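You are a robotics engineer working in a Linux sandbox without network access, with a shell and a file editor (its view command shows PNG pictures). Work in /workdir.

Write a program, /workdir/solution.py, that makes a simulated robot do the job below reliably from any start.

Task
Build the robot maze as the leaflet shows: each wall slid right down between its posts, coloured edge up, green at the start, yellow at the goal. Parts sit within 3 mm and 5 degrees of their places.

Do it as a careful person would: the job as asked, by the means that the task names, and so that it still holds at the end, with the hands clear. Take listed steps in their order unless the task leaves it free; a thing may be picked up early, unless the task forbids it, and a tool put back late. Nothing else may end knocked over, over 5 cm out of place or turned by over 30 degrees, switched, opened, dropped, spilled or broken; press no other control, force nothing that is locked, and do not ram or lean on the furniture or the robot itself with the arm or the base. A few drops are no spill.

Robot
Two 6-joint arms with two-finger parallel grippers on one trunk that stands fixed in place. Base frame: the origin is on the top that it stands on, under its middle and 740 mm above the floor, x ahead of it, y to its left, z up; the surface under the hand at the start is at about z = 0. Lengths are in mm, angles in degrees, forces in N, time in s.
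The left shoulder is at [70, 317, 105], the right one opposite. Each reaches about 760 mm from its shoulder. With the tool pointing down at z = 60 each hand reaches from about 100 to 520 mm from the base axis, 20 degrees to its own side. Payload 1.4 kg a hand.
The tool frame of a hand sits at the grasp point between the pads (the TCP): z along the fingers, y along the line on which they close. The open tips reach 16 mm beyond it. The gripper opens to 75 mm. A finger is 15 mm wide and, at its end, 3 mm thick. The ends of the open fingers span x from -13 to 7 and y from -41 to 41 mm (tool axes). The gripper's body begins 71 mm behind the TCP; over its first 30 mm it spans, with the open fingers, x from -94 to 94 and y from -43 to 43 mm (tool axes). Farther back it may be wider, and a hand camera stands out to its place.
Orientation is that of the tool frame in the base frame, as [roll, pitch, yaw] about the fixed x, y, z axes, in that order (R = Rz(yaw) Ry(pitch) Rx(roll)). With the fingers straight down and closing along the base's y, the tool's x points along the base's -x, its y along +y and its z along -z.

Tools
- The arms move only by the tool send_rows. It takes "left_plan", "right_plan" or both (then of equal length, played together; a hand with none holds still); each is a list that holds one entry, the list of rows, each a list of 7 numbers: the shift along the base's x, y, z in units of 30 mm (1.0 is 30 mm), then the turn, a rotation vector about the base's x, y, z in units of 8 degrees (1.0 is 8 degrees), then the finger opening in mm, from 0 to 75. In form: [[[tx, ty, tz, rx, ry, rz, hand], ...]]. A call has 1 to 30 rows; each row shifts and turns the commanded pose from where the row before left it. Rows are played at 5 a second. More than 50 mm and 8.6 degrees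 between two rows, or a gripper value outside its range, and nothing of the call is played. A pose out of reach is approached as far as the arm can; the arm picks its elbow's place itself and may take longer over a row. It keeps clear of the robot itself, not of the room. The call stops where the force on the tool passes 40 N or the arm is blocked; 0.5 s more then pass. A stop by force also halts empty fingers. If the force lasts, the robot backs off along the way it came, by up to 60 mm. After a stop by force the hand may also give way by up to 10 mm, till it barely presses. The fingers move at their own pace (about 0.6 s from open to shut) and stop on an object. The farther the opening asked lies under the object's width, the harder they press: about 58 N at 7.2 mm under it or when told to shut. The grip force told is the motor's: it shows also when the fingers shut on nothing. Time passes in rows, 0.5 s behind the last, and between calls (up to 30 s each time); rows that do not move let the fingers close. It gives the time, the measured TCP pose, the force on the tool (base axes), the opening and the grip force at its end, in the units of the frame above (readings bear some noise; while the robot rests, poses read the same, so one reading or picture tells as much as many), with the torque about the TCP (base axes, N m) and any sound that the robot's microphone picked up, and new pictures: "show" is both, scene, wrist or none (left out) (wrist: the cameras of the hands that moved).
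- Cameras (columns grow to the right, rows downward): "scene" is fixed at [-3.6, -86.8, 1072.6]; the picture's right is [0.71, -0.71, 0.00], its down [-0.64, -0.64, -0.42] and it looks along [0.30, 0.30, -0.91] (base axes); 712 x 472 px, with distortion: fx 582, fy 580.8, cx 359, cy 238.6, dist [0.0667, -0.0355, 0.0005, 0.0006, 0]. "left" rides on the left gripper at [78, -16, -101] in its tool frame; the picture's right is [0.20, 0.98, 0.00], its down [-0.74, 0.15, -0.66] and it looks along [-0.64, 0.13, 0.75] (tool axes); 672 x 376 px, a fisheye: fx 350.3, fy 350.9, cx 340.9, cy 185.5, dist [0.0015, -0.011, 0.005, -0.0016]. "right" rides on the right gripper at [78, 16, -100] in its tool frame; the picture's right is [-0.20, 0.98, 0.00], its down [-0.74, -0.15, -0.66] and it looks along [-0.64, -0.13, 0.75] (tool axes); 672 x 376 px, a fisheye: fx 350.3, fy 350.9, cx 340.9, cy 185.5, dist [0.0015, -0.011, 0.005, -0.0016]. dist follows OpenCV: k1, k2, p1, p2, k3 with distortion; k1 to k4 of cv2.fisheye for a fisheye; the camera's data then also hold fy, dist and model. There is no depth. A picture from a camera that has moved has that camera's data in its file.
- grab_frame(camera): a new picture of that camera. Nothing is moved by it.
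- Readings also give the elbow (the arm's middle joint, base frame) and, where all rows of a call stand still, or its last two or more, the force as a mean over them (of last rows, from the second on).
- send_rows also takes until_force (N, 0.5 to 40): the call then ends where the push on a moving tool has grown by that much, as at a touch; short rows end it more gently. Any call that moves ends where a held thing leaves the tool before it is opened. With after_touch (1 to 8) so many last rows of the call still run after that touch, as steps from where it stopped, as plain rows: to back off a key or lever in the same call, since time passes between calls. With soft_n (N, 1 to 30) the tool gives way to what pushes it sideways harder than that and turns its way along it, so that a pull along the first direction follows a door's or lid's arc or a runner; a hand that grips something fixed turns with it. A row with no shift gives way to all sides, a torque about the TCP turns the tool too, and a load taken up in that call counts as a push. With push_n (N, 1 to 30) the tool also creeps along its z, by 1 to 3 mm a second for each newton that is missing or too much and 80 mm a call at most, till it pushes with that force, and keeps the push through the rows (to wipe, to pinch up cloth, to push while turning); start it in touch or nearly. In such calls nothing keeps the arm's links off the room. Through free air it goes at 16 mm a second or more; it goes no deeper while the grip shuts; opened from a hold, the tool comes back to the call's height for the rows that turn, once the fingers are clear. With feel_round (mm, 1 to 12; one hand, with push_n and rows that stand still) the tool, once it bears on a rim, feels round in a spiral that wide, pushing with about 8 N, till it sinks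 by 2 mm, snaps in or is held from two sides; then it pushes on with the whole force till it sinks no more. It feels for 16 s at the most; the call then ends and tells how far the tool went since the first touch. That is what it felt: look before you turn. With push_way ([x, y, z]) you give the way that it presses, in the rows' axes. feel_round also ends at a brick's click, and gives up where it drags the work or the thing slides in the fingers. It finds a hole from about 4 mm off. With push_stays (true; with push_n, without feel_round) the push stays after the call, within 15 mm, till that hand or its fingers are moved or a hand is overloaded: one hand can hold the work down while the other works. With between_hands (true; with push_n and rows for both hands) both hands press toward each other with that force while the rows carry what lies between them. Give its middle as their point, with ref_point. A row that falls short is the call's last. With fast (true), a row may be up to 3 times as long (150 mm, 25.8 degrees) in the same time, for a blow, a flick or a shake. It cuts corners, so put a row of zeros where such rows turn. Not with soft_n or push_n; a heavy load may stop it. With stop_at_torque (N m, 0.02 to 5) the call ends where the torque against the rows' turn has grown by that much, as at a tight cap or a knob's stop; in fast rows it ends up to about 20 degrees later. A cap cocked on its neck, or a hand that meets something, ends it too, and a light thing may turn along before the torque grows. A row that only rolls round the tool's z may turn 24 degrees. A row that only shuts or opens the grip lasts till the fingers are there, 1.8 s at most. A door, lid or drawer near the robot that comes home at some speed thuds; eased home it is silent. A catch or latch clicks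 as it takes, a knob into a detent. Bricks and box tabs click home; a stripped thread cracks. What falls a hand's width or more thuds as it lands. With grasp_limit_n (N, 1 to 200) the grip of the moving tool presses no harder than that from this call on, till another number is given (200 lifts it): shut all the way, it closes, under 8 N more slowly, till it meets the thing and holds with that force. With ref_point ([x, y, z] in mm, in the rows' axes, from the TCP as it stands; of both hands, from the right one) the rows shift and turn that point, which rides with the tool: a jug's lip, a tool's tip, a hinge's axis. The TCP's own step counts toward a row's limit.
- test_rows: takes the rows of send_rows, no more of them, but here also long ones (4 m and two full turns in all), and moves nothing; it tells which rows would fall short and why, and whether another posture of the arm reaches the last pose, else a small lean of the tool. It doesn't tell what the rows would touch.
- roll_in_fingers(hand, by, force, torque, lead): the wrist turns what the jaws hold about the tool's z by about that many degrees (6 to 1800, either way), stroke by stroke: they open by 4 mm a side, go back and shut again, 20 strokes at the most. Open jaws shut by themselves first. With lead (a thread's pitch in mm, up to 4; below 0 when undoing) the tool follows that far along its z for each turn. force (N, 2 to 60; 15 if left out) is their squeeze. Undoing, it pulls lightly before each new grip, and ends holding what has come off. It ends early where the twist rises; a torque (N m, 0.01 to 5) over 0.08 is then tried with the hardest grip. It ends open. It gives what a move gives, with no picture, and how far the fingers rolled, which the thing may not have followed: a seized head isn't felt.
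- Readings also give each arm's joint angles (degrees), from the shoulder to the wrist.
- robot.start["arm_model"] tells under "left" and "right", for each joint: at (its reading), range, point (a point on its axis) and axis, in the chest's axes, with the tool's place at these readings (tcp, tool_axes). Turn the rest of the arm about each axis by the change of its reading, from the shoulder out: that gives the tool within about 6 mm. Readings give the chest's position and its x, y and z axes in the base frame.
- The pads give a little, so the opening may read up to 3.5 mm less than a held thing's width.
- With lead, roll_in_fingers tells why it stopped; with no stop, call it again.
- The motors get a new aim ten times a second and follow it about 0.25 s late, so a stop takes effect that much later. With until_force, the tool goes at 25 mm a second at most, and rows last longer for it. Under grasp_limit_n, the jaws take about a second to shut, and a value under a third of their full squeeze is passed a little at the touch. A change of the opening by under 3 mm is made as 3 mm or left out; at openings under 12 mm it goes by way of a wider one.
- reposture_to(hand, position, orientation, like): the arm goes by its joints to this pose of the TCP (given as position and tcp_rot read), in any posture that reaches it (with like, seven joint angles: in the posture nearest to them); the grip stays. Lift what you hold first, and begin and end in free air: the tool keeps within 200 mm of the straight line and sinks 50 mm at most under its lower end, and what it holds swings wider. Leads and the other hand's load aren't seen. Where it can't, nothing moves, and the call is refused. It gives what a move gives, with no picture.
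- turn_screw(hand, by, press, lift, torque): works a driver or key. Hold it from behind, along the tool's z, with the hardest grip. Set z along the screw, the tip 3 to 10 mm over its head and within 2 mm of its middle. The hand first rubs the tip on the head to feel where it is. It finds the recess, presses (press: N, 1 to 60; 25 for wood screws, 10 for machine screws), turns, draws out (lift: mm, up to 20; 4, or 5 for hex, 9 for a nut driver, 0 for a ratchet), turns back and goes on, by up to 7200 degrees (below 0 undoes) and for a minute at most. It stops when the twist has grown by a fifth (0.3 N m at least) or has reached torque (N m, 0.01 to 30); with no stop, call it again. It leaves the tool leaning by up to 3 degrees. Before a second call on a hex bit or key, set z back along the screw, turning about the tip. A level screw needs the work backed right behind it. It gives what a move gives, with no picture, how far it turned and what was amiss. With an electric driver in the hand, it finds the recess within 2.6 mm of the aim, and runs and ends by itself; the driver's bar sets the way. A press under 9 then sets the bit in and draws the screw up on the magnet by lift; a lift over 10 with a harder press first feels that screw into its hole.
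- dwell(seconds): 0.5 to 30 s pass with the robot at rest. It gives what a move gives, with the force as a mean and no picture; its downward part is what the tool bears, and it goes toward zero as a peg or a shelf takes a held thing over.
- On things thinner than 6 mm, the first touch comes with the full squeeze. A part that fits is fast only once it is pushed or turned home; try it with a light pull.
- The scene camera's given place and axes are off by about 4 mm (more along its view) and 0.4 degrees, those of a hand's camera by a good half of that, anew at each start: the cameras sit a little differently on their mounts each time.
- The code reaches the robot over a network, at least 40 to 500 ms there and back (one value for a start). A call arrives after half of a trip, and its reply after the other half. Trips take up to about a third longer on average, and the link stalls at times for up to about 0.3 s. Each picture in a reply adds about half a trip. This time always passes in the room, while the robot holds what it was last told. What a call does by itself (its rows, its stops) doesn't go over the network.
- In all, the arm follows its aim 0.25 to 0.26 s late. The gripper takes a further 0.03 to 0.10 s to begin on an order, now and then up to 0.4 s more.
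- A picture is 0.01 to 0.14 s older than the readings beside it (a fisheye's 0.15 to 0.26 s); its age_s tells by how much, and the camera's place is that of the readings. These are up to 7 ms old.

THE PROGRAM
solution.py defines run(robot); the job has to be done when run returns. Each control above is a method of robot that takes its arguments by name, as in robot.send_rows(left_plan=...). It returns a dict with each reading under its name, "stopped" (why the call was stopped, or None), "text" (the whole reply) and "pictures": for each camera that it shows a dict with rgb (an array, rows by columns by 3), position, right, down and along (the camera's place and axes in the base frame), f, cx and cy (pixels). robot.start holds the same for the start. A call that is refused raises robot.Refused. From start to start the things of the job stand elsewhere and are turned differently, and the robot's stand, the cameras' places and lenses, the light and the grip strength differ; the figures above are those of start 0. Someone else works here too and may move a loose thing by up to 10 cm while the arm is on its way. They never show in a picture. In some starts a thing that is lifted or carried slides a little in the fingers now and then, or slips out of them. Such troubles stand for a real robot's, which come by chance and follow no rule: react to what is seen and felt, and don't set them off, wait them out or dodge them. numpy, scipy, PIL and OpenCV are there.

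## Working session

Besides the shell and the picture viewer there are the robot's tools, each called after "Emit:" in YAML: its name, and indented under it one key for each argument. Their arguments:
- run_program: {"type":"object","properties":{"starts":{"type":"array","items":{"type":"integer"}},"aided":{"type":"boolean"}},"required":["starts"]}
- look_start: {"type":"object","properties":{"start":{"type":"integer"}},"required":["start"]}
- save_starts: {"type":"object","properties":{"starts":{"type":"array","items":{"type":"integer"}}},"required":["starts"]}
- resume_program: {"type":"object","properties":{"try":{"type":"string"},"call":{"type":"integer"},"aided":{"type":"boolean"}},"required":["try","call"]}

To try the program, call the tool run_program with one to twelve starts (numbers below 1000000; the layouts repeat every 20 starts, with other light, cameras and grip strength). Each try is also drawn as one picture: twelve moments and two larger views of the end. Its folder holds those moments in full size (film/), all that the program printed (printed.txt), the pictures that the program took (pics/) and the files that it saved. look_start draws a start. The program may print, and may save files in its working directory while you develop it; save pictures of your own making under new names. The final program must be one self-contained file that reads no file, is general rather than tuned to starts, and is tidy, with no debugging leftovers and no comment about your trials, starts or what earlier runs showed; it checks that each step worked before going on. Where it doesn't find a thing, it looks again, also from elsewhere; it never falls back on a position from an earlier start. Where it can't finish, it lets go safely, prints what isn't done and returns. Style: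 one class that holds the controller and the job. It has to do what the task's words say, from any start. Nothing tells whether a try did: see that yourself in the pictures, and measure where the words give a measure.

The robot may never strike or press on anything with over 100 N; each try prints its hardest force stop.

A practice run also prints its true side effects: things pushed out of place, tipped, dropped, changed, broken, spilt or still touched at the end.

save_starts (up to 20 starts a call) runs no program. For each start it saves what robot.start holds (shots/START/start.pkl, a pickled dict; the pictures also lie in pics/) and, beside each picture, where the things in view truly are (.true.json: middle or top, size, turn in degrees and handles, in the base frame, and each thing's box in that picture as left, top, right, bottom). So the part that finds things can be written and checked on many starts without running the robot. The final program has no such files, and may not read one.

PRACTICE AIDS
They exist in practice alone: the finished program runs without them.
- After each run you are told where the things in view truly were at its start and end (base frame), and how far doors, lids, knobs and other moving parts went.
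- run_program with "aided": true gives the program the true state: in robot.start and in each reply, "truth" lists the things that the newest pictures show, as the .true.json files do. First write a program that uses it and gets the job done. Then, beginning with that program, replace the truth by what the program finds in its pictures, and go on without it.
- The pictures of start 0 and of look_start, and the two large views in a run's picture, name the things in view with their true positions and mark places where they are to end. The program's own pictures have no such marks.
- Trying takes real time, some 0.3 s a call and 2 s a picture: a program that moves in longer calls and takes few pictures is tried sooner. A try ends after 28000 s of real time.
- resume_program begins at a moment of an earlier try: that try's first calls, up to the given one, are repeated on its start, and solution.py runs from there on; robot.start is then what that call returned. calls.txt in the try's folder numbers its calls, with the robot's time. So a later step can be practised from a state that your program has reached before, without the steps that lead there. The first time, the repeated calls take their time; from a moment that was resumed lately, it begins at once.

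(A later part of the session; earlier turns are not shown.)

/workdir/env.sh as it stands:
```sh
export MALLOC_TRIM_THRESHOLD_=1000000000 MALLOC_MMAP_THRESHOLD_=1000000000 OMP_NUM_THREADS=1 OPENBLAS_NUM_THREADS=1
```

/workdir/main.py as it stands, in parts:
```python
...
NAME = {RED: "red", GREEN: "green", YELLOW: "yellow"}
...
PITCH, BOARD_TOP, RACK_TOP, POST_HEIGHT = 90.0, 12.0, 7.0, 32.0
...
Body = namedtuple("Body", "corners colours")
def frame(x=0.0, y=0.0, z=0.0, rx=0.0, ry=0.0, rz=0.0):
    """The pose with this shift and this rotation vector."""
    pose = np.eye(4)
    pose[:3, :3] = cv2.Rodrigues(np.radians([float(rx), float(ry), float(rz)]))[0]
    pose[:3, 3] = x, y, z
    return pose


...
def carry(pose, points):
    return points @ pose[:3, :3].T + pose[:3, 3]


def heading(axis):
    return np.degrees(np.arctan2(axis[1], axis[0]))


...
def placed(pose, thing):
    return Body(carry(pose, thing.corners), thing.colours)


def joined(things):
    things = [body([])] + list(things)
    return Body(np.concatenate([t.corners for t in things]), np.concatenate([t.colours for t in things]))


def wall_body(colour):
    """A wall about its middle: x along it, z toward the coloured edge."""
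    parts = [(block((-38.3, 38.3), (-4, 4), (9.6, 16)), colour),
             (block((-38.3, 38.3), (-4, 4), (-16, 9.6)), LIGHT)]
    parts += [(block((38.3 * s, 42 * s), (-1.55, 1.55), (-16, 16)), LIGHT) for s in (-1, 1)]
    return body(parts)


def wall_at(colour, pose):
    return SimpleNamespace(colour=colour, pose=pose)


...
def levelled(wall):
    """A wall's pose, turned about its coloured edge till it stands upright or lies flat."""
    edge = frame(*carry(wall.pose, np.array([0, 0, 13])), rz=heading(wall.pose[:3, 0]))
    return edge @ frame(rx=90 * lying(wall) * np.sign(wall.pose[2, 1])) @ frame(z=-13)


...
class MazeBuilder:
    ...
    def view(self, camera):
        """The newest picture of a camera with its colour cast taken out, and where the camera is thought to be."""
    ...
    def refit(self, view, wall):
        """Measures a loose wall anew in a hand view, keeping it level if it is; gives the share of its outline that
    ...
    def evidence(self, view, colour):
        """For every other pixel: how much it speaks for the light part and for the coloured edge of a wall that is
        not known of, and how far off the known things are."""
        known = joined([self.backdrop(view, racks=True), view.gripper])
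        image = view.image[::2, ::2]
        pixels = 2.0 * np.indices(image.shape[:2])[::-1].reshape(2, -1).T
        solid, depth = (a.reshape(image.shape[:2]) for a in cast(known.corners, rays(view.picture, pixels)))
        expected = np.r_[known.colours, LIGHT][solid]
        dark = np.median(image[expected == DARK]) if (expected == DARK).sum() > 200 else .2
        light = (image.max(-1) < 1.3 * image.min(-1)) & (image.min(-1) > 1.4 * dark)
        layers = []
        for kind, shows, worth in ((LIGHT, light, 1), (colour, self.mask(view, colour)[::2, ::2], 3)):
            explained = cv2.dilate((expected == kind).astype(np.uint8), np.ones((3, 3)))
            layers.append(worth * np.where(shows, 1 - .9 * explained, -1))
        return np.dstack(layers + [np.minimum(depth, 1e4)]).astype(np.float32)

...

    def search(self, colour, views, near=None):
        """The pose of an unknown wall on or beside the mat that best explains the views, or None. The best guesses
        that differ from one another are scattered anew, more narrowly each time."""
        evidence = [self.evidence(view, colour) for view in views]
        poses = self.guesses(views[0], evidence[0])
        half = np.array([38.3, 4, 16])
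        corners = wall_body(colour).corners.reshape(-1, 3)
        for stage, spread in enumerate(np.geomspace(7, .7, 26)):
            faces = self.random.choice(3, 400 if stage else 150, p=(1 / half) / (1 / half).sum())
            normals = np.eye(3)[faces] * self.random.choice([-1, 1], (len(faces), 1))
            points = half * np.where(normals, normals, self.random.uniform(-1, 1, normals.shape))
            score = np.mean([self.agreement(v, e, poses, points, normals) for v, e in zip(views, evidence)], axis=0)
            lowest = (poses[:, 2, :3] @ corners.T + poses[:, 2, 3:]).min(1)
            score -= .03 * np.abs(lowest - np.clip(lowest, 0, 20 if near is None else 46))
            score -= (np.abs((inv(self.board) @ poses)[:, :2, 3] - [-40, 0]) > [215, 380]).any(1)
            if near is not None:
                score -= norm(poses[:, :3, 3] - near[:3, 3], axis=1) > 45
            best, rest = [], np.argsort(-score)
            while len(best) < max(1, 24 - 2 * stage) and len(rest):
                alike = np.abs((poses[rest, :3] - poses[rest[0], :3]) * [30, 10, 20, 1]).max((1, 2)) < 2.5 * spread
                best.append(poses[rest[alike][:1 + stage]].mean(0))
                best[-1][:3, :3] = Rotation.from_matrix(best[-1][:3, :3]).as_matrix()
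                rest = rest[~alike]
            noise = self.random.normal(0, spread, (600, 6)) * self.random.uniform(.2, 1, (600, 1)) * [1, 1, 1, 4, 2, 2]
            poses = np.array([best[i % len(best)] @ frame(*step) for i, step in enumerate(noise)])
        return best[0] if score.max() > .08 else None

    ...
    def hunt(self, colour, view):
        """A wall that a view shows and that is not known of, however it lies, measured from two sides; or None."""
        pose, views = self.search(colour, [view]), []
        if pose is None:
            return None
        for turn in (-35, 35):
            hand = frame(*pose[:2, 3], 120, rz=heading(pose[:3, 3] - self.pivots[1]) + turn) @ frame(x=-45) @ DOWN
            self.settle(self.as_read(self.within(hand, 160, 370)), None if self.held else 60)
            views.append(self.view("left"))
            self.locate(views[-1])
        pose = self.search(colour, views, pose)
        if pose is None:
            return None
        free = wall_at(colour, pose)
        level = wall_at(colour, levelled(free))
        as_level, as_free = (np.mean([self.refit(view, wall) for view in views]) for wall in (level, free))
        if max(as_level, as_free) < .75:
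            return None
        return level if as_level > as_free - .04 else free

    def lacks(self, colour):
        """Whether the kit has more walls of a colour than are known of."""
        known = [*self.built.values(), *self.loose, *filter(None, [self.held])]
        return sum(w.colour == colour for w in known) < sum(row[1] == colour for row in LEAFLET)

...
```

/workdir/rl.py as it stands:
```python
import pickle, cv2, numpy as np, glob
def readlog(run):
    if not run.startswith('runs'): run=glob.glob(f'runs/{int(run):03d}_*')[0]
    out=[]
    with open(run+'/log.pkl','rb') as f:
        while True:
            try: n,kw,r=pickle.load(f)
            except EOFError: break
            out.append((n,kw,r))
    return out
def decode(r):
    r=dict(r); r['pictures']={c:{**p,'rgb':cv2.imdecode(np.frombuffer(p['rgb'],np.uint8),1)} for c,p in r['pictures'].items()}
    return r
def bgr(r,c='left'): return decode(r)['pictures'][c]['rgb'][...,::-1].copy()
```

```bash
cd /workdir && source env.sh && sleep 100; cat tmp/dh0.txt tmp/dh1.txt; cat > t_h2.py <<'E'
import sys,glob,pickle,types,time,importlib
from rl import readlog,decode
import numpy as np,cv2
M=importlib.import_module(sys.argv[2] if len(sys.argv)>2 and __name__=='__main__' else 'main'); globals().update({k:v for k,v in vars(M).items() if not k.startswith('__')})
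np.set_printoptions(suppress=True,precision=1,linewidth=200)
S0=readlog('runs/016_start3')[0][2]
def load():
    for f in sorted(glob.glob('hunts/*.pkl')):
        for d in pickle.load(open(f,'rb')): yield d
def builder(d):
    s=MazeBuilder(types.SimpleNamespace(start=decode(S0),Refused=Exception))
    s.board=d['board']; s.mount=d['mount']; s.loose=[wall_at(*w) for w in d['loose']]; s.built=dict(enumerate(wall_at(*w) for w in d['built']))
    s.held=d['held'] and wall_at(*d['held']); views=[]
    for v in d['views']:
        p=dict(v['picture']); p['rgb']=cv2.imdecode(np.frombuffer(p['rgb'],np.uint8),1)
        s.reply={'pictures':{v['camera']:p},'left_opening':60}
        w=s.view(v['camera']); w.pose=v['pose']; w.gripper=Body(*v['gripper']); views.append(w)
    return s,views
def unknown(d):
    n=int(d['run'].split('start')[1]); bx=280 if n%20 in (3,13,14) else 330
    T=frame(bx,280,12)@inv(d['board']); known=[(c,(T@p)[:3,3]) for c,p in d['loose']+d['built']]
    out=[]
    for t in d['truth']:
        if t['name'].startswith(NAME[d['colour']]) and t['centre'][2]<70 and all(c!=d['colour'] or norm(p[:2]-t['centre'][:2])>14 for c,p in known): out.append(t)
    return T,out
def err(T,ts,pose):
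    p=T@pose
    if not ts: return 'FALSE',p[:3,3]
    t=min(ts,key=lambda t:norm(p[:3,3]-t['centre']))
    e=np.r_[p[:3,3]-t['centre'],(heading(p[:3,0])-t['yaw']+90)%180-90,np.degrees(np.arccos(np.clip(p[2,2],-1,1)))-t['tilt']]
    return ('ok' if norm(e[:3])<5 and abs(e[3])<4 and abs(e[4])<8 else 'BAD'),t['centre'],t['tilt'],e
if __name__=='__main__':
  last=None
  for k,d in enumerate(load()):
    T,ts=unknown(d); key=(d['run'],str([(t['centre'],t['tilt']) for t in ts]),len(d['views']),d['views'][0]['camera'])
    dup=key==last; last=key
    if dup or k%2!=int(sys.argv[1]): continue
    s,views=builder(d); q=list(views[1:]); t=time.time()
    first=s.search(d['colour'],views[:1])
    tag=f"{k} {d['run'][5:]} c{d['call']} {views[0].camera[0]}"
    if first is None: print(tag,'first None','MISS '+str([(t['centre'],t['tilt']) for t in ts]) if ts else 'ok',flush=True); continue
    e=err(T,ts,first)
    if len(views)<3: print(tag,'first only',e,flush=True); continue
    s.settle=lambda *a:None; s.locate=lambda v:True; s.view=lambda c:q.pop(0)
    se=s.search
    if d.get('result') is not None and norm(first[:3,3]-d['result'][:3,3])>45:
        first=d['result']
    s.search=lambda c,v,near=None: first if near is None else se(c,v,near)
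    sh=[]; rf=s.refit; s.refit=lambda v,w:(sh.append(round(float(rf(v,w)),2)),sh[-1])[1]
    w=s.hunt(d['colour'],views[0])
    print(tag,('MISS' if ts else 'ok None',[(t['centre'],t['tilt']) for t in ts]) if w is None else err(T,ts,w.pose),sh,flush=True)
E
cp main.py main_v6b.py; (python t_h2.py 0 main_v6b > tmp/h0.txt 2>&1 &); python t_h2.py 1 main_v6b > tmp/h1.txt 2>&1; sleep 20; sort -n tmp/h0.txt tmp/h1.txt > tmp/hold.txt; wc -l tmp/hold.txt; grep -v "'ok\| ok$" tmp/hold.txt | cut -c1-200
```

```text
runs/022_start13 337 338 14
runs/022_start1 279 280 14
runs/022_start4 295 296 9
runs/019_start1 238 239 2
runs/019_start3 245 246 5
runs/019_start5 349 350 8
runs/019_start6 212 213 5
runs/019_start7 237 238 2
runs/019_start9 252 253 7
runs/018_start10 263 264 2
runs/018_start11 218 219 2
runs/018_start12 239 240 2
runs/018_start13 256 257 4
runs/018_start14 249 250 2
runs/022_start14 345 346 10
runs/022_start7 276 277 14
runs/022_start16 278 279 6
runs/019_start16 227 228 2
runs/019_start17 309 310 13
runs/019_start18 221 222 2
runs/019_start19 212 213 2
runs/019_start20 245 246 8
runs/019_start21 209 210 5
runs/018_start15 247 248 2
runs/018_start2 232 233 2
runs/018_start4 215 216 2
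runs/018_start8 241 242 2
runs/018_start9 129 130 4
135 tmp/hold.txt
3 018_start11 c130 s ('BAD', [310.0, 118.0, 14.0], 99, array([-2.2, -1.2,  3.9, -0.2, -8.8])) [0.92, 0.93, 0.89, 0.93]
8 018_start13 c203 l first None MISS [([201.0, 189.0, 30.0], 90)]
32 019_start17 c190 s ('BAD', [451.0, 360.0, 11.0], 109, array([ -2.9,  -1.7,   1.3,   0.5, -18.9])) [0.93, 0.88, 0.79, 0.93]
34 019_start17 c205 s ('MISS', [([451.0, 360.0, 11.0], 109)]) []
35 019_start17 c217 s ('MISS', [([280.0, 159.0, 16.0], 90), ([451.0, 360.0, 11.0], 109)]) [0.0, 1.0, 0.0, 1.0]
36 019_start17 c219 s ('MISS', [([451.0, 360.0, 11.0], 109)]) []
37 019_start17 c272 l first None MISS [([451.0, 360.0, 11.0], 109), ([238.0, 54.0, 23.0], 0)]
43 019_start19 c15 s ('BAD', [292.0, 481.0, 19.0], 90, array([ 0.1, -2. ,  5.3, -0.4, -0.1])) [0.94, 0.99, 0.92, 0.98]
44 019_start19 c168 s first only ('BAD', [125.0, 233.0, 4.0], 90, array([20.8,  3. , 24.9,  3.3, 32.7]))
48 019_start20 c23 s ('MISS', [([363.0, 224.0, 16.0], 90)]) []
49 019_start20 c29 l first None MISS [([363.0, 224.0, 16.0], 90)]
50 019_start20 c29 s ('MISS', [([363.0, 224.0, 16.0], 90)]) []
59 019_start3 c94 s first None MISS [([188.0, 506.0, 23.0], 0)]
61 019_start3 c172 s first None MISS [([188.0, 506.0, 23.0], 0)]
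65 019_start5 c47 s ('BAD', [373.0, 506.0, 23.0], 15, array([ -3.4,  -1.3,   1.4,  -0.2, -15. ])) [0.99, 0.98, 0.99, 1.0]
67 019_start5 c162 s ('MISS', [([290.0, 337.0, 28.0], 0)]) []
68 019_start5 c168 s ('MISS', [([290.0, 348.0, 16.0], 90)]) []
74 019_start6 c150 s ('BAD', [238.0, 53.0, 23.0], 0, array([-3.4, -0.7,  4.2, -0. ,  0.2])) [0.98, 1.0, 0.98, 1.0]
85 022_start1 c39 s ('BAD', [359.0, -56.0, 16.0], 0, array([18.7, -7.9,  3. , -0.8, 90. ])) [0.97, 1.0, 0.97, 1.0]
86 022_start1 c56 s ('BAD', [368.0, -62.0, 16.0], 0, array([12.2, -7.3,  8.7,  0. , 90. ])) [1.0, 1.0, 1.0, 1.0]
87 022_start1 c95 s first None MISS [([160.0, 506.0, 16.0], 0)]
89 022_start1 c127 s first None MISS [([160.0, 506.0, 16.0], 0)]
95 022_start1 c252 l first None MISS [([160.0, 506.0, 16.0], 0)]
96 022_start1 c252 s first None MISS [([160.0, 506.0, 16.0], 0)]
97 022_start1 c254 l ('MISS', [([160.0, 506.0, 16.0], 0)]) [0.61, 0.0, 0.62, 0.0]
98 022_start1 c256 s ('MISS', [([160.0, 506.0, 16.0], 0)]) []
99 022_start13 c38 s ('BAD', [312.0, -54.0, 16.0], 0, array([ -3.2, -13.1,  13.6,   0. ,  90. ])) [1.0, 0.98, 1.0, 1.0]
100 022_start13 c54 s ('MISS', [([313.0, -37.0, 4.0], 90)]) []
101 022_start13 c91 s ('BAD', [106.0, 56.0, 17.0], 1, array([ -4.3, -13.2,  12.6,  -0.8,  89. ])) [1.0, 0.89, 0.98, 0.88]
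102 022_start13 c103 s first None MISS [([104.0, 53.0, 4.0], 90), ([313.0, -37.0, 4.0], 90)]
106 022_start13 c247 s first None MISS [([104.0, 53.0, 4.0], 90), ([313.0, -37.0, 4.0], 90)]
110 022_start13 c273 s ('BAD', [104.0, 53.0, 4.0], 90, array([ -8. , -23.9,   9.6,   0.5,  34.7])) [0.67, 1.0, 1.0, 0.96]
111 022_start13 c292 s first None MISS [([101.0, 58.0, 4.0], 90), ([313.0, -37.0, 4.0], 90)]
113 022_start14 c40 s ('BAD', [309.0, -56.0, 16.0], 0, array([ -0.4, -14.2,  11.6,   0.2,  90. ])) [1.0, 1.0, 1.0, 1.0]
116 022_start14 c110 s ('BAD', [105.0, 60.0, 4.0], 90, array([-3.8,  2.5,  5.4,  0. ,  0. ])) [0.94, 0.97, 0.92, 0.93]
118 022_start14 c146 s ('BAD', [105.0, 60.0, 4.0], 90, array([ -2.3, -26.1,   5.8,  -1.4,  32.6])) [0.0, 0.94, 1.0, 0.88]
119 022_start14 c170 s first None MISS [([105.0, 60.0, 4.0], 90), ([309.0, -50.0, 4.0], 90)]
121 022_start14 c258 s ('MISS', [([105.0, 60.0, 4.0], 90), ([309.0, -50.0, 4.0], 90)]) []
122 022_start14 c302 s ('BAD', [309.0, -50.0, 4.0], 90, array([ -1.9, -26.4,   9.9,  -0. ,  37.3])) [0.66, 1.0, 1.0, 0.98]
123 022_start16 c38 s ('BAD', [360.0, -52.0, 16.0], 0, array([ -0. , -12.7,  15.1,  -0.2,  90. ])) [1.0, 1.0, 1.0, 1.0]
125 022_start16 c94 s first None MISS [([155.0, 56.0, 17.0], 1)]
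129 022_start4 c39 s ('MISS', [([414.0, -55.0, 16.0], 0)]) []
130 022_start4 c81 s ('BAD', [158.0, 55.0, 16.0], 0, array([-10.3,  -3.8,   5.8,  -0.2,  46.8])) [0.99, 0.89, 0.99, 0.97]
131 022_start4 c95 s ('BAD', [150.0, 52.0, 16.0], 0, array([-13.4,  -8. ,  13.4,   0.3,  90. ])) [1.0, 0.94, 0.97, 0.98]
136 022_start4 c182 s ('BAD', [142.0, 47.0, 16.0], 0, array([-13.2,  -7.5,  13.4,  -0.3,  90. ])) [0.99, 0.88, 0.99, 0.9]
138 022_start7 c40 s ('BAD', [298.0, -55.0, 16.0], 0, array([14.1, -4.1,  8.1,  0.4, 90. ])) [1.0, 1.0, 1.0, 1.0]
140 022_start7 c92 s first None MISS [([159.0, 505.0, 16.0], 0)]
142 022_start7 c126 s first None MISS [([159.0, 505.0, 16.0], 0)]
148 022_start7 c250 l first None MISS [([159.0, 505.0, 16.0], 0)]
149 022_start7 c250 s ('MISS', [([159.0, 505.0, 16.0], 0)]) []
150 022_start7 c254 l first only ('BAD', [159.0, 505.0, 16.0], 0, array([ 141.4, -597.8,   18.5,  -73.2,    0.9]))
151 022_start7 c254 s ('MISS', [([159.0, 505.0, 16.0], 0)]) []
```

```bash
cd /workdir && source env.sh && python - <<'E'
s=open('main.py').read()
def rep(a,b,n=1):
    global s
    assert s.count(a)==n,(s.count(a),a)
    s=s.replace(a,b)
rep("layers.append(worth * np.where(shows, 1 - .9 * explained, -1))","layers.append(worth * np.where(shows, 1.0 - explained, -1))")
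rep('''    def search(self, colour, views, near=None):''','''    def misfit(self, poses):
        """How far walls at these poses would be sunk into the table, or hang over all that could bear them."""
        poses = inv(self.board) @ poses
        walls = (placed(inv(self.board) @ w.pose, wall_body(w.colour)) for w in [*self.loose, *self.built.values()])
        things = joined([self.board_shape, self.racks_shape, *walls]).corners
        low, high = things.min(1), things.max(1)
        middle = poses[:, None, :2, 3]
        near = ((middle > low[:, :2] - 30) & (middle < high[:, :2] + 30)).all(-1)
        support = np.where(near, high[:, 2], -BOARD_TOP).max(1)
        lowest = poses[:, 2, 3] - np.abs(poses[:, 2, :3]) @ [38.3, 4, 16]
        borne_at = np.where(poses[:, 2, 2] > .95, lowest, poses[:, 2, 3] - 4)
        return np.maximum(0, -BOARD_TOP - lowest) + np.maximum(0, borne_at - support - 2)

    def search(self, colour, views, near=None):''')
rep('''        corners = wall_body(colour).corners.reshape(-1, 3)
''','')
rep('''            lowest = (poses[:, 2, :3] @ corners.T + poses[:, 2, 3:]).min(1)
            score -= .03 * np.abs(lowest - np.clip(lowest, 0, 20 if near is None else 46))
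''','''            score -= .02 * self.misfit(poses)
''')
rep("if score.max() > .08 else None","if score.max() > .03 else None")
old=s[s.index("        free = wall_at(colour, pose)\n"):s.index("    def lacks(self, colour):")]
rep(old,'''        level = levelled(wall_at(colour, pose))
        mirrored = level @ frame(z=26, rx=180)
        walls = [wall_at(colour, p) for p in (level, mirrored, pose)]
        shares = np.array([np.mean([self.refit(view, wall) for view in views]) for wall in walls])
        shares -= .02 * np.maximum(0, self.misfit(np.array([w.pose for w in walls])) - 3) + [0, .02, .04]
        return walls[shares.argmax()] if shares.max() > .72 else None

''')
open('main.py','w').write(s)
s=open('t_h2.py').read()
old=s[s.index("    if first is None: print"):s.index("    s.search=lambda")]
s=s.replace(old,'''    if first is None: print(tag,'first None','MISS '+str([(t['centre'],t['tilt']) for t in ts]) if ts else 'ok',flush=True)
    else:
        e=err(T,ts,first)
        print(tag,'first',"ok" if ts and norm(e[3][:2])<32 else e,flush=True)
    if len(views)<3: continue
    s.settle=lambda *a:None; s.locate=lambda v:True; s.view=lambda c:q.pop(0)
    se=s.search
    first=frame(*np.mean([carry(v.pose@inv(s.mount),np.array([-45,0,100])) for v in views[1:]],0))
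''')
s=s.replace("e=err(T,ts,first)\n    if len","if len")
open('t_h2.py','w').write(s)
E
cat > hh.sh <<'E'
. ./env.sh; python t_h2.py 0 $1 > tmp/h0.txt 2>&1 & python t_h2.py 1 $1 > tmp/h1.txt 2>&1; wait; sort -s -n -k1,1 tmp/h0.txt tmp/h1.txt > tmp/hnew.txt; wc -l tmp/hnew.txt; grep -v "'ok\| ok$" tmp/hnew.txt | cut -c1-190
E
time sh hh.sh main
```

```text
250 tmp/hnew.txt
3 018_start11 c130 s ('BAD', [310.0, 118.0, 14.0], 99, array([-2.2, -1.2,  3.9, -0.2, -8.8])) [0.91, 0.93, 0.0, 0.7, 0.91, 0.96]
7 018_start13 c198 s ('BAD', [201.0, 189.0, 30.0], 90, array([-4.2, 10.3, -3.8, 13.2,  0.1])) [0.8, 0.7, 0.0, 0.0, 0.83, 1.0]
8 018_start13 c203 l first None MISS [([201.0, 189.0, 30.0], 90)]
15 018_start2 c175 s ('MISS', [([298.0, 190.0, 30.0], 88)]) [0.76, 0.69, 0.0, 0.0, 0.81, 0.99]
32 019_start17 c190 s ('BAD', [451.0, 360.0, 11.0], 109, array([ -3.7,  -2. ,   2.9,   0.5, -18.9])) [0.93, 0.91, 0.0, 0.64, 0.88, 0.97]
34 019_start17 c205 s ('BAD', [451.0, 360.0, 11.0], 109, array([ -7.6,  -3.2,   9.7,  -2.7, -18.9])) [0.9, 0.78, 0.0, 0.0, 0.81, 0.61]
36 019_start17 c219 s ('BAD', [451.0, 360.0, 11.0], 109, array([ -5.4,  -2.3,   6.1,  -2.3, -19. ])) [0.83, 0.72, 0.0, 0.0, 0.8, 0.73]
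37 019_start17 c272 l first None MISS [([451.0, 360.0, 11.0], 109), ([238.0, 54.0, 23.0], 0)]
43 019_start19 c15 s ('BAD', [292.0, 481.0, 19.0], 90, array([ 0.1, -2. ,  5.2, -0.4, -0.1])) [0.94, 0.99, 0.0, 0.0, 0.91, 0.98]
48 019_start20 c23 s first ('BAD', [363.0, 224.0, 16.0], 90, array([-141.2,  285.8,   -8.6,  -27.7,    8.3]))
48 019_start20 c23 s ('MISS', [([363.0, 224.0, 16.0], 90)]) []
49 019_start20 c29 l first None MISS [([363.0, 224.0, 16.0], 90)]
50 019_start20 c29 s first ('BAD', [363.0, 224.0, 16.0], 90, array([-48.8, 290. ,  -8.9, -32.4,   8.5]))
50 019_start20 c29 s ('MISS', [([363.0, 224.0, 16.0], 90)]) []
59 019_start3 c94 s first None MISS [([188.0, 506.0, 23.0], 0)]
61 019_start3 c172 s first None MISS [([188.0, 506.0, 23.0], 0)]
65 019_start5 c47 s ('BAD', [373.0, 506.0, 23.0], 15, array([ -3.4,  -1.3,   1.4,  -0.2, -15. ])) [0.99, 0.98, 0.0, 0.0, 0.99, 1.0]
74 019_start6 c150 s ('BAD', [238.0, 53.0, 23.0], 0, array([-3.4, -0.7,  4.2, -0. ,  0.2])) [0.98, 1.0, 0.0, 0.0, 0.96, 1.0]
85 022_start1 c39 s ('MISS', [([359.0, -56.0, 16.0], 0)]) []
86 022_start1 c56 s ('MISS', [([368.0, -62.0, 16.0], 0)]) []
87 022_start1 c95 s first None MISS [([160.0, 506.0, 16.0], 0)]
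89 022_start1 c127 s first None MISS [([160.0, 506.0, 16.0], 0)]
95 022_start1 c252 l first None MISS [([160.0, 506.0, 16.0], 0)]
96 022_start1 c252 s first None MISS [([160.0, 506.0, 16.0], 0)]
97 022_start1 c254 l first None MISS [([160.0, 506.0, 16.0], 0)]
97 022_start1 c254 l ('MISS', [([160.0, 506.0, 16.0], 0)]) []
98 022_start1 c256 s first ('BAD', [160.0, 506.0, 16.0], 0, array([ 131.8, -241.5,   -2.4,  -75.5,  137.4]))
98 022_start1 c256 s ('MISS', [([160.0, 506.0, 16.0], 0)]) []
110 022_start13 c273 s first None MISS [([104.0, 53.0, 4.0], 90), ([313.0, -37.0, 4.0], 90)]
110 022_start13 c273 s ('BAD', [104.0, 53.0, 4.0], 90, array([-17.5,   5.5,   0.9,   0.3,   0. ])) [0.9, 0.75, 0.0, 0.79, 0.91, 0.75]
118 022_start14 c146 s ('BAD', [105.0, 60.0, 4.0], 90, array([-3.3,  1.9,  4.5,  0.1,  0. ])) [0.0, 0.77, 0.96, 0.96, 0.91, 0.87]
119 022_start14 c170 s first None MISS [([105.0, 60.0, 4.0], 90), ([309.0, -50.0, 4.0], 90)]
121 022_start14 c258 s ('BAD', [105.0, 60.0, 4.0], 90, array([-21.4,   1.1,   0.9,   0.1,   0. ])) [0.83, 0.71, 0.0, 0.69, 0.83, 0.71]
123 022_start16 c38 s ('BAD', [360.0, -52.0, 16.0], 0, array([-12.4,   0.5,   3.4,  -0.3,   0. ])) [0.76, 0.98, 0.0, 0.62, 0.79, 0.91]
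125 022_start16 c94 s ('BAD', [155.0, 56.0, 17.0], 1, array([-3.3,  1.3,  4. , -0.5, -0.9])) [1.0, 0.99, 0.61, 0.0, 1.0, 0.96]
129 022_start4 c39 s ('MISS', [([414.0, -55.0, 16.0], 0)]) []
140 022_start7 c92 s first ('BAD', [159.0, 505.0, 16.0], 0, array([ 56.5,  35.2,  20.6, -25.1, 157.5]))
142 022_start7 c126 s first ('BAD', [159.0, 505.0, 16.0], 0, array([ 56. ,  34.3,   4.3, -27.1, 171.6]))
146 022_start7 c193 s first ('FALSE', array([213.7, 537.7,  19.7]))
148 022_start7 c250 l first None MISS [([159.0, 505.0, 16.0], 0)]
149 022_start7 c250 s first ('BAD', [159.0, 505.0, 16.0], 0, array([ 76.6,  19.8,   0.5, -56.4, 173. ]))
149 022_start7 c250 s ('MISS', [([159.0, 505.0, 16.0], 0)]) []
150 022_start7 c254 l first None MISS [([159.0, 505.0, 16.0], 0)]
151 022_start7 c254 s first ('BAD', [159.0, 505.0, 16.0], 0, array([ 166.9, -317.9,   -3.2,   70.6,  133.1]))
151 022_start7 c254 s ('MISS', [([159.0, 505.0, 16.0], 0)]) []
real	6m9.978s
user	11m56.195s
sys	0m2.002s
```

```bash
cd /workdir && source env.sh && python - <<'E'
s=open('main.py').read()
s=s.replace("low[:, :2] - 30) & (middle < high[:, :2] + 30))","low[:, :2] - 42) & (middle < high[:, :2] + 42))")
open('main.py','w').write(s)
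s=open('t_h2.py').read()
s=s.replace('''    s.search=lambda''','''    cs=[carry(inv(T),np.array(t['centre'])) for t in ts]; cs=[c for c in cs if norm(c[:2]-first[:2,3])<75]
    if cs: first=frame(*(min(cs,key=lambda c:norm(c[:2]-first[:2,3]))+[10,-8,5]))
    elif ts: continue
    s.search=lambda''')
s=s.replace("if dup or k%2!=int(sys.argv[1]): continue","if dup or k%2!=int(sys.argv[1]) or (len(sys.argv)>3 and not eval(sys.argv[3])): continue")
open('t_h2.py','w').write(s)
E
cat > hh.sh <<'E'
. ./env.sh; python t_h2.py 0 $1 "$2" > tmp/h0.txt 2>&1 & python t_h2.py 1 $1 "$2" > tmp/h1.txt 2>&1; wait; sort -s -n -k1,1 tmp/h0.txt tmp/h1.txt > tmp/hnew.txt; wc -l tmp/hnew.txt; grep -v "'ok\| ok$" tmp/hnew.txt | cut -c1-190
E
time sh hh.sh main "k in (7,15,32,34,36) or k>84 and len(d['views'])>1"; grep "'ok" tmp/hnew.txt | grep -v "28.0\], 0\|23.0\], 0"| cut -c1-170
```

```text
91 tmp/hnew.txt
32 019_start17 c190 s ('BAD', [451.0, 360.0, 11.0], 109, array([ -3.1,  -1.8,   1.9,   0.5, -18.9])) [0.91, 0.91, 0.0, 0.61, 0.79, 0.97]
34 019_start17 c205 s ('BAD', [451.0, 360.0, 11.0], 109, array([ -6.8,  -2.9,   8.4,  -3.2, -18.9])) [0.97, 0.81, 0.68, 0.0, 0.89, 0.72]
36 019_start17 c219 s ('BAD', [451.0, 360.0, 11.0], 109, array([-2.7, -1.9,  5.2,  1.4,  3.7])) [0.91, 0.88, 0.0, 0.62, 0.97, 0.98]
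97 022_start1 c254 l first None MISS [([160.0, 506.0, 16.0], 0)]
98 022_start1 c256 s first ('BAD', [160.0, 506.0, 16.0], 0, array([ 131.6, -240.4,   -1.8,  -81.8,  141.2]))
100 022_start13 c54 s ('MISS', [([313.0, -37.0, 4.0], 90)]) [0.0, 0.0, 0.86, 0.0, 0.0, 0.0]
114 022_start14 c56 s ('MISS', [([309.0, -50.0, 4.0], 90)]) []
121 022_start14 c258 s ('BAD', [105.0, 60.0, 4.0], 90, array([-19.2,   1.1,   1.1,   0.1,   0. ])) [0.86, 0.75, 0.0, 0.7, 0.85, 0.75]
122 022_start14 c302 s ('MISS', [([309.0, -50.0, 4.0], 90)]) []
125 022_start16 c94 s ('BAD', [155.0, 56.0, 17.0], 1, array([-3.3,  1.3,  4. , -0.5, -0.9])) [1.0, 0.99, 0.66, 0.0, 1.0, 0.96]
149 022_start7 c250 s first ('BAD', [159.0, 505.0, 16.0], 0, array([ 74.9,  17.9,   0.9, -53.6, 172.5]))
151 022_start7 c254 s first ('BAD', [159.0, 505.0, 16.0], 0, array([ 186.8, -319.8,   -5. ,   74.1,  122.6]))
7 018_start13 c198 s ('ok', [201.0, 189.0, 30.0], 90, array([ 0.4, -0.1, -0.4, -0.3, -1.4])) [0.93, 0.78, 0.0, 0.0, 0.98, 1.0]
15 018_start2 c175 s ('ok', [298.0, 190.0, 30.0], 88, array([-1.4, -0.7,  2.1,  0.6, -1.8])) [0.79, 0.77, 0.0, 0.0, 0.98, 1.0]
85 022_start1 c39 s ('ok', [359.0, -56.0, 16.0], 0, array([-1.2, -0. , -0.2, -0.7,  0. ])) [1.0, 1.0, 0.75, 0.69, 1.0, 1.0]
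86 022_start1 c56 s ('ok', [368.0, -62.0, 16.0], 0, array([-3.1, -0. ,  0.7,  0.2,  0. ])) [0.95, 1.0, 0.0, 0.67, 0.95, 1.0]
99 022_start13 c38 s ('ok', [312.0, -54.0, 16.0], 0, array([-1.1, -0.4,  0.4,  0. ,  0. ])) [1.0, 1.0, 0.63, 0.0, 1.0, 0.99]
101 022_start13 c91 s ('ok', [106.0, 56.0, 17.0], 1, array([-2.5,  0.5,  2.7, -0.6, -0.8])) [1.0, 1.0, 0.69, 0.0, 1.0, 0.95]
110 022_start13 c273 s ('ok', [104.0, 53.0, 4.0], 90, array([-1. ,  0.8,  1.7,  0.3, -0. ])) [0.0, 1.0, 0.89, 1.0, 0.0, 1.0]
113 022_start14 c40 s ('ok', [309.0, -56.0, 16.0], 0, array([-2.5, -0.7,  1.1, -0. ,  0.1])) [1.0, 1.0, 0.65, 0.0, 1.0, 0.92]
115 022_start14 c96 s ('ok', [104.0, 57.0, 17.0], 1, array([-2.4,  0.7,  2.9, -0.8, -0.8])) [1.0, 1.0, 0.68, 0.0, 1.0, 1.0]
116 022_start14 c110 s ('ok', [105.0, 60.0, 4.0], 90, array([-0.5,  0. , -0.2,  0.1,  0. ])) [0.0, 0.91, 1.0, 1.0, 0.76, 1.0]
118 022_start14 c146 s ('ok', [105.0, 60.0, 4.0], 90, array([-0.5,  0.2, -0. ,  0.1,  0. ])) [0.0, 0.98, 0.99, 0.99, 1.0, 0.99]
123 022_start16 c38 s ('ok', [360.0, -52.0, 16.0], 0, array([-0.8, -0.6,  0.1, -0.3,  0.1])) [1.0, 1.0, 0.0, 0.64, 1.0, 1.0]
130 022_start4 c81 s ('ok', [158.0, 55.0, 16.0], 0, array([-1.7,  0.4,  0.8,  0. ,  0.1])) [0.99, 0.99, 0.67, 0.0, 1.0, 0.99]
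131 022_start4 c95 s ('ok', [150.0, 52.0, 16.0], 0, array([-1.7, -0.1,  0.7,  0.1,  0.1])) [0.96, 1.0, 0.68, 0.0, 0.98, 1.0]
133 022_start4 c129 s ('ok', [150.0, 52.0, 16.0], 0, array([-1.7, -0.2,  0.7,  0.1,  0.1])) [1.0, 1.0, 0.68, 0.0, 1.0, 1.0]
136 022_start4 c182 s ('ok', [142.0, 47.0, 16.0], 0, array([-1.8,  0.8,  1.2, -0.5,  0.1])) [1.0, 1.0, 0.66, 0.0, 0.99, 0.99]
138 022_start7 c40 s ('ok', [298.0, -55.0, 16.0], 0, array([-2.7, -0.8,  1.3,  0.6,  0.2])) [0.98, 1.0, 0.0, 0.67, 1.0, 1.0]
139 022_start7 c54 s ('ok', [305.0, -59.0, 16.0], 0, array([-0.3, -0.6, -1. ,  0. ,  0. ])) [1.0, 1.0, 0.65, 0.67, 1.0, 1.0]
real	2m11.787s
user	4m9.175s
sys	0m1.656s
```

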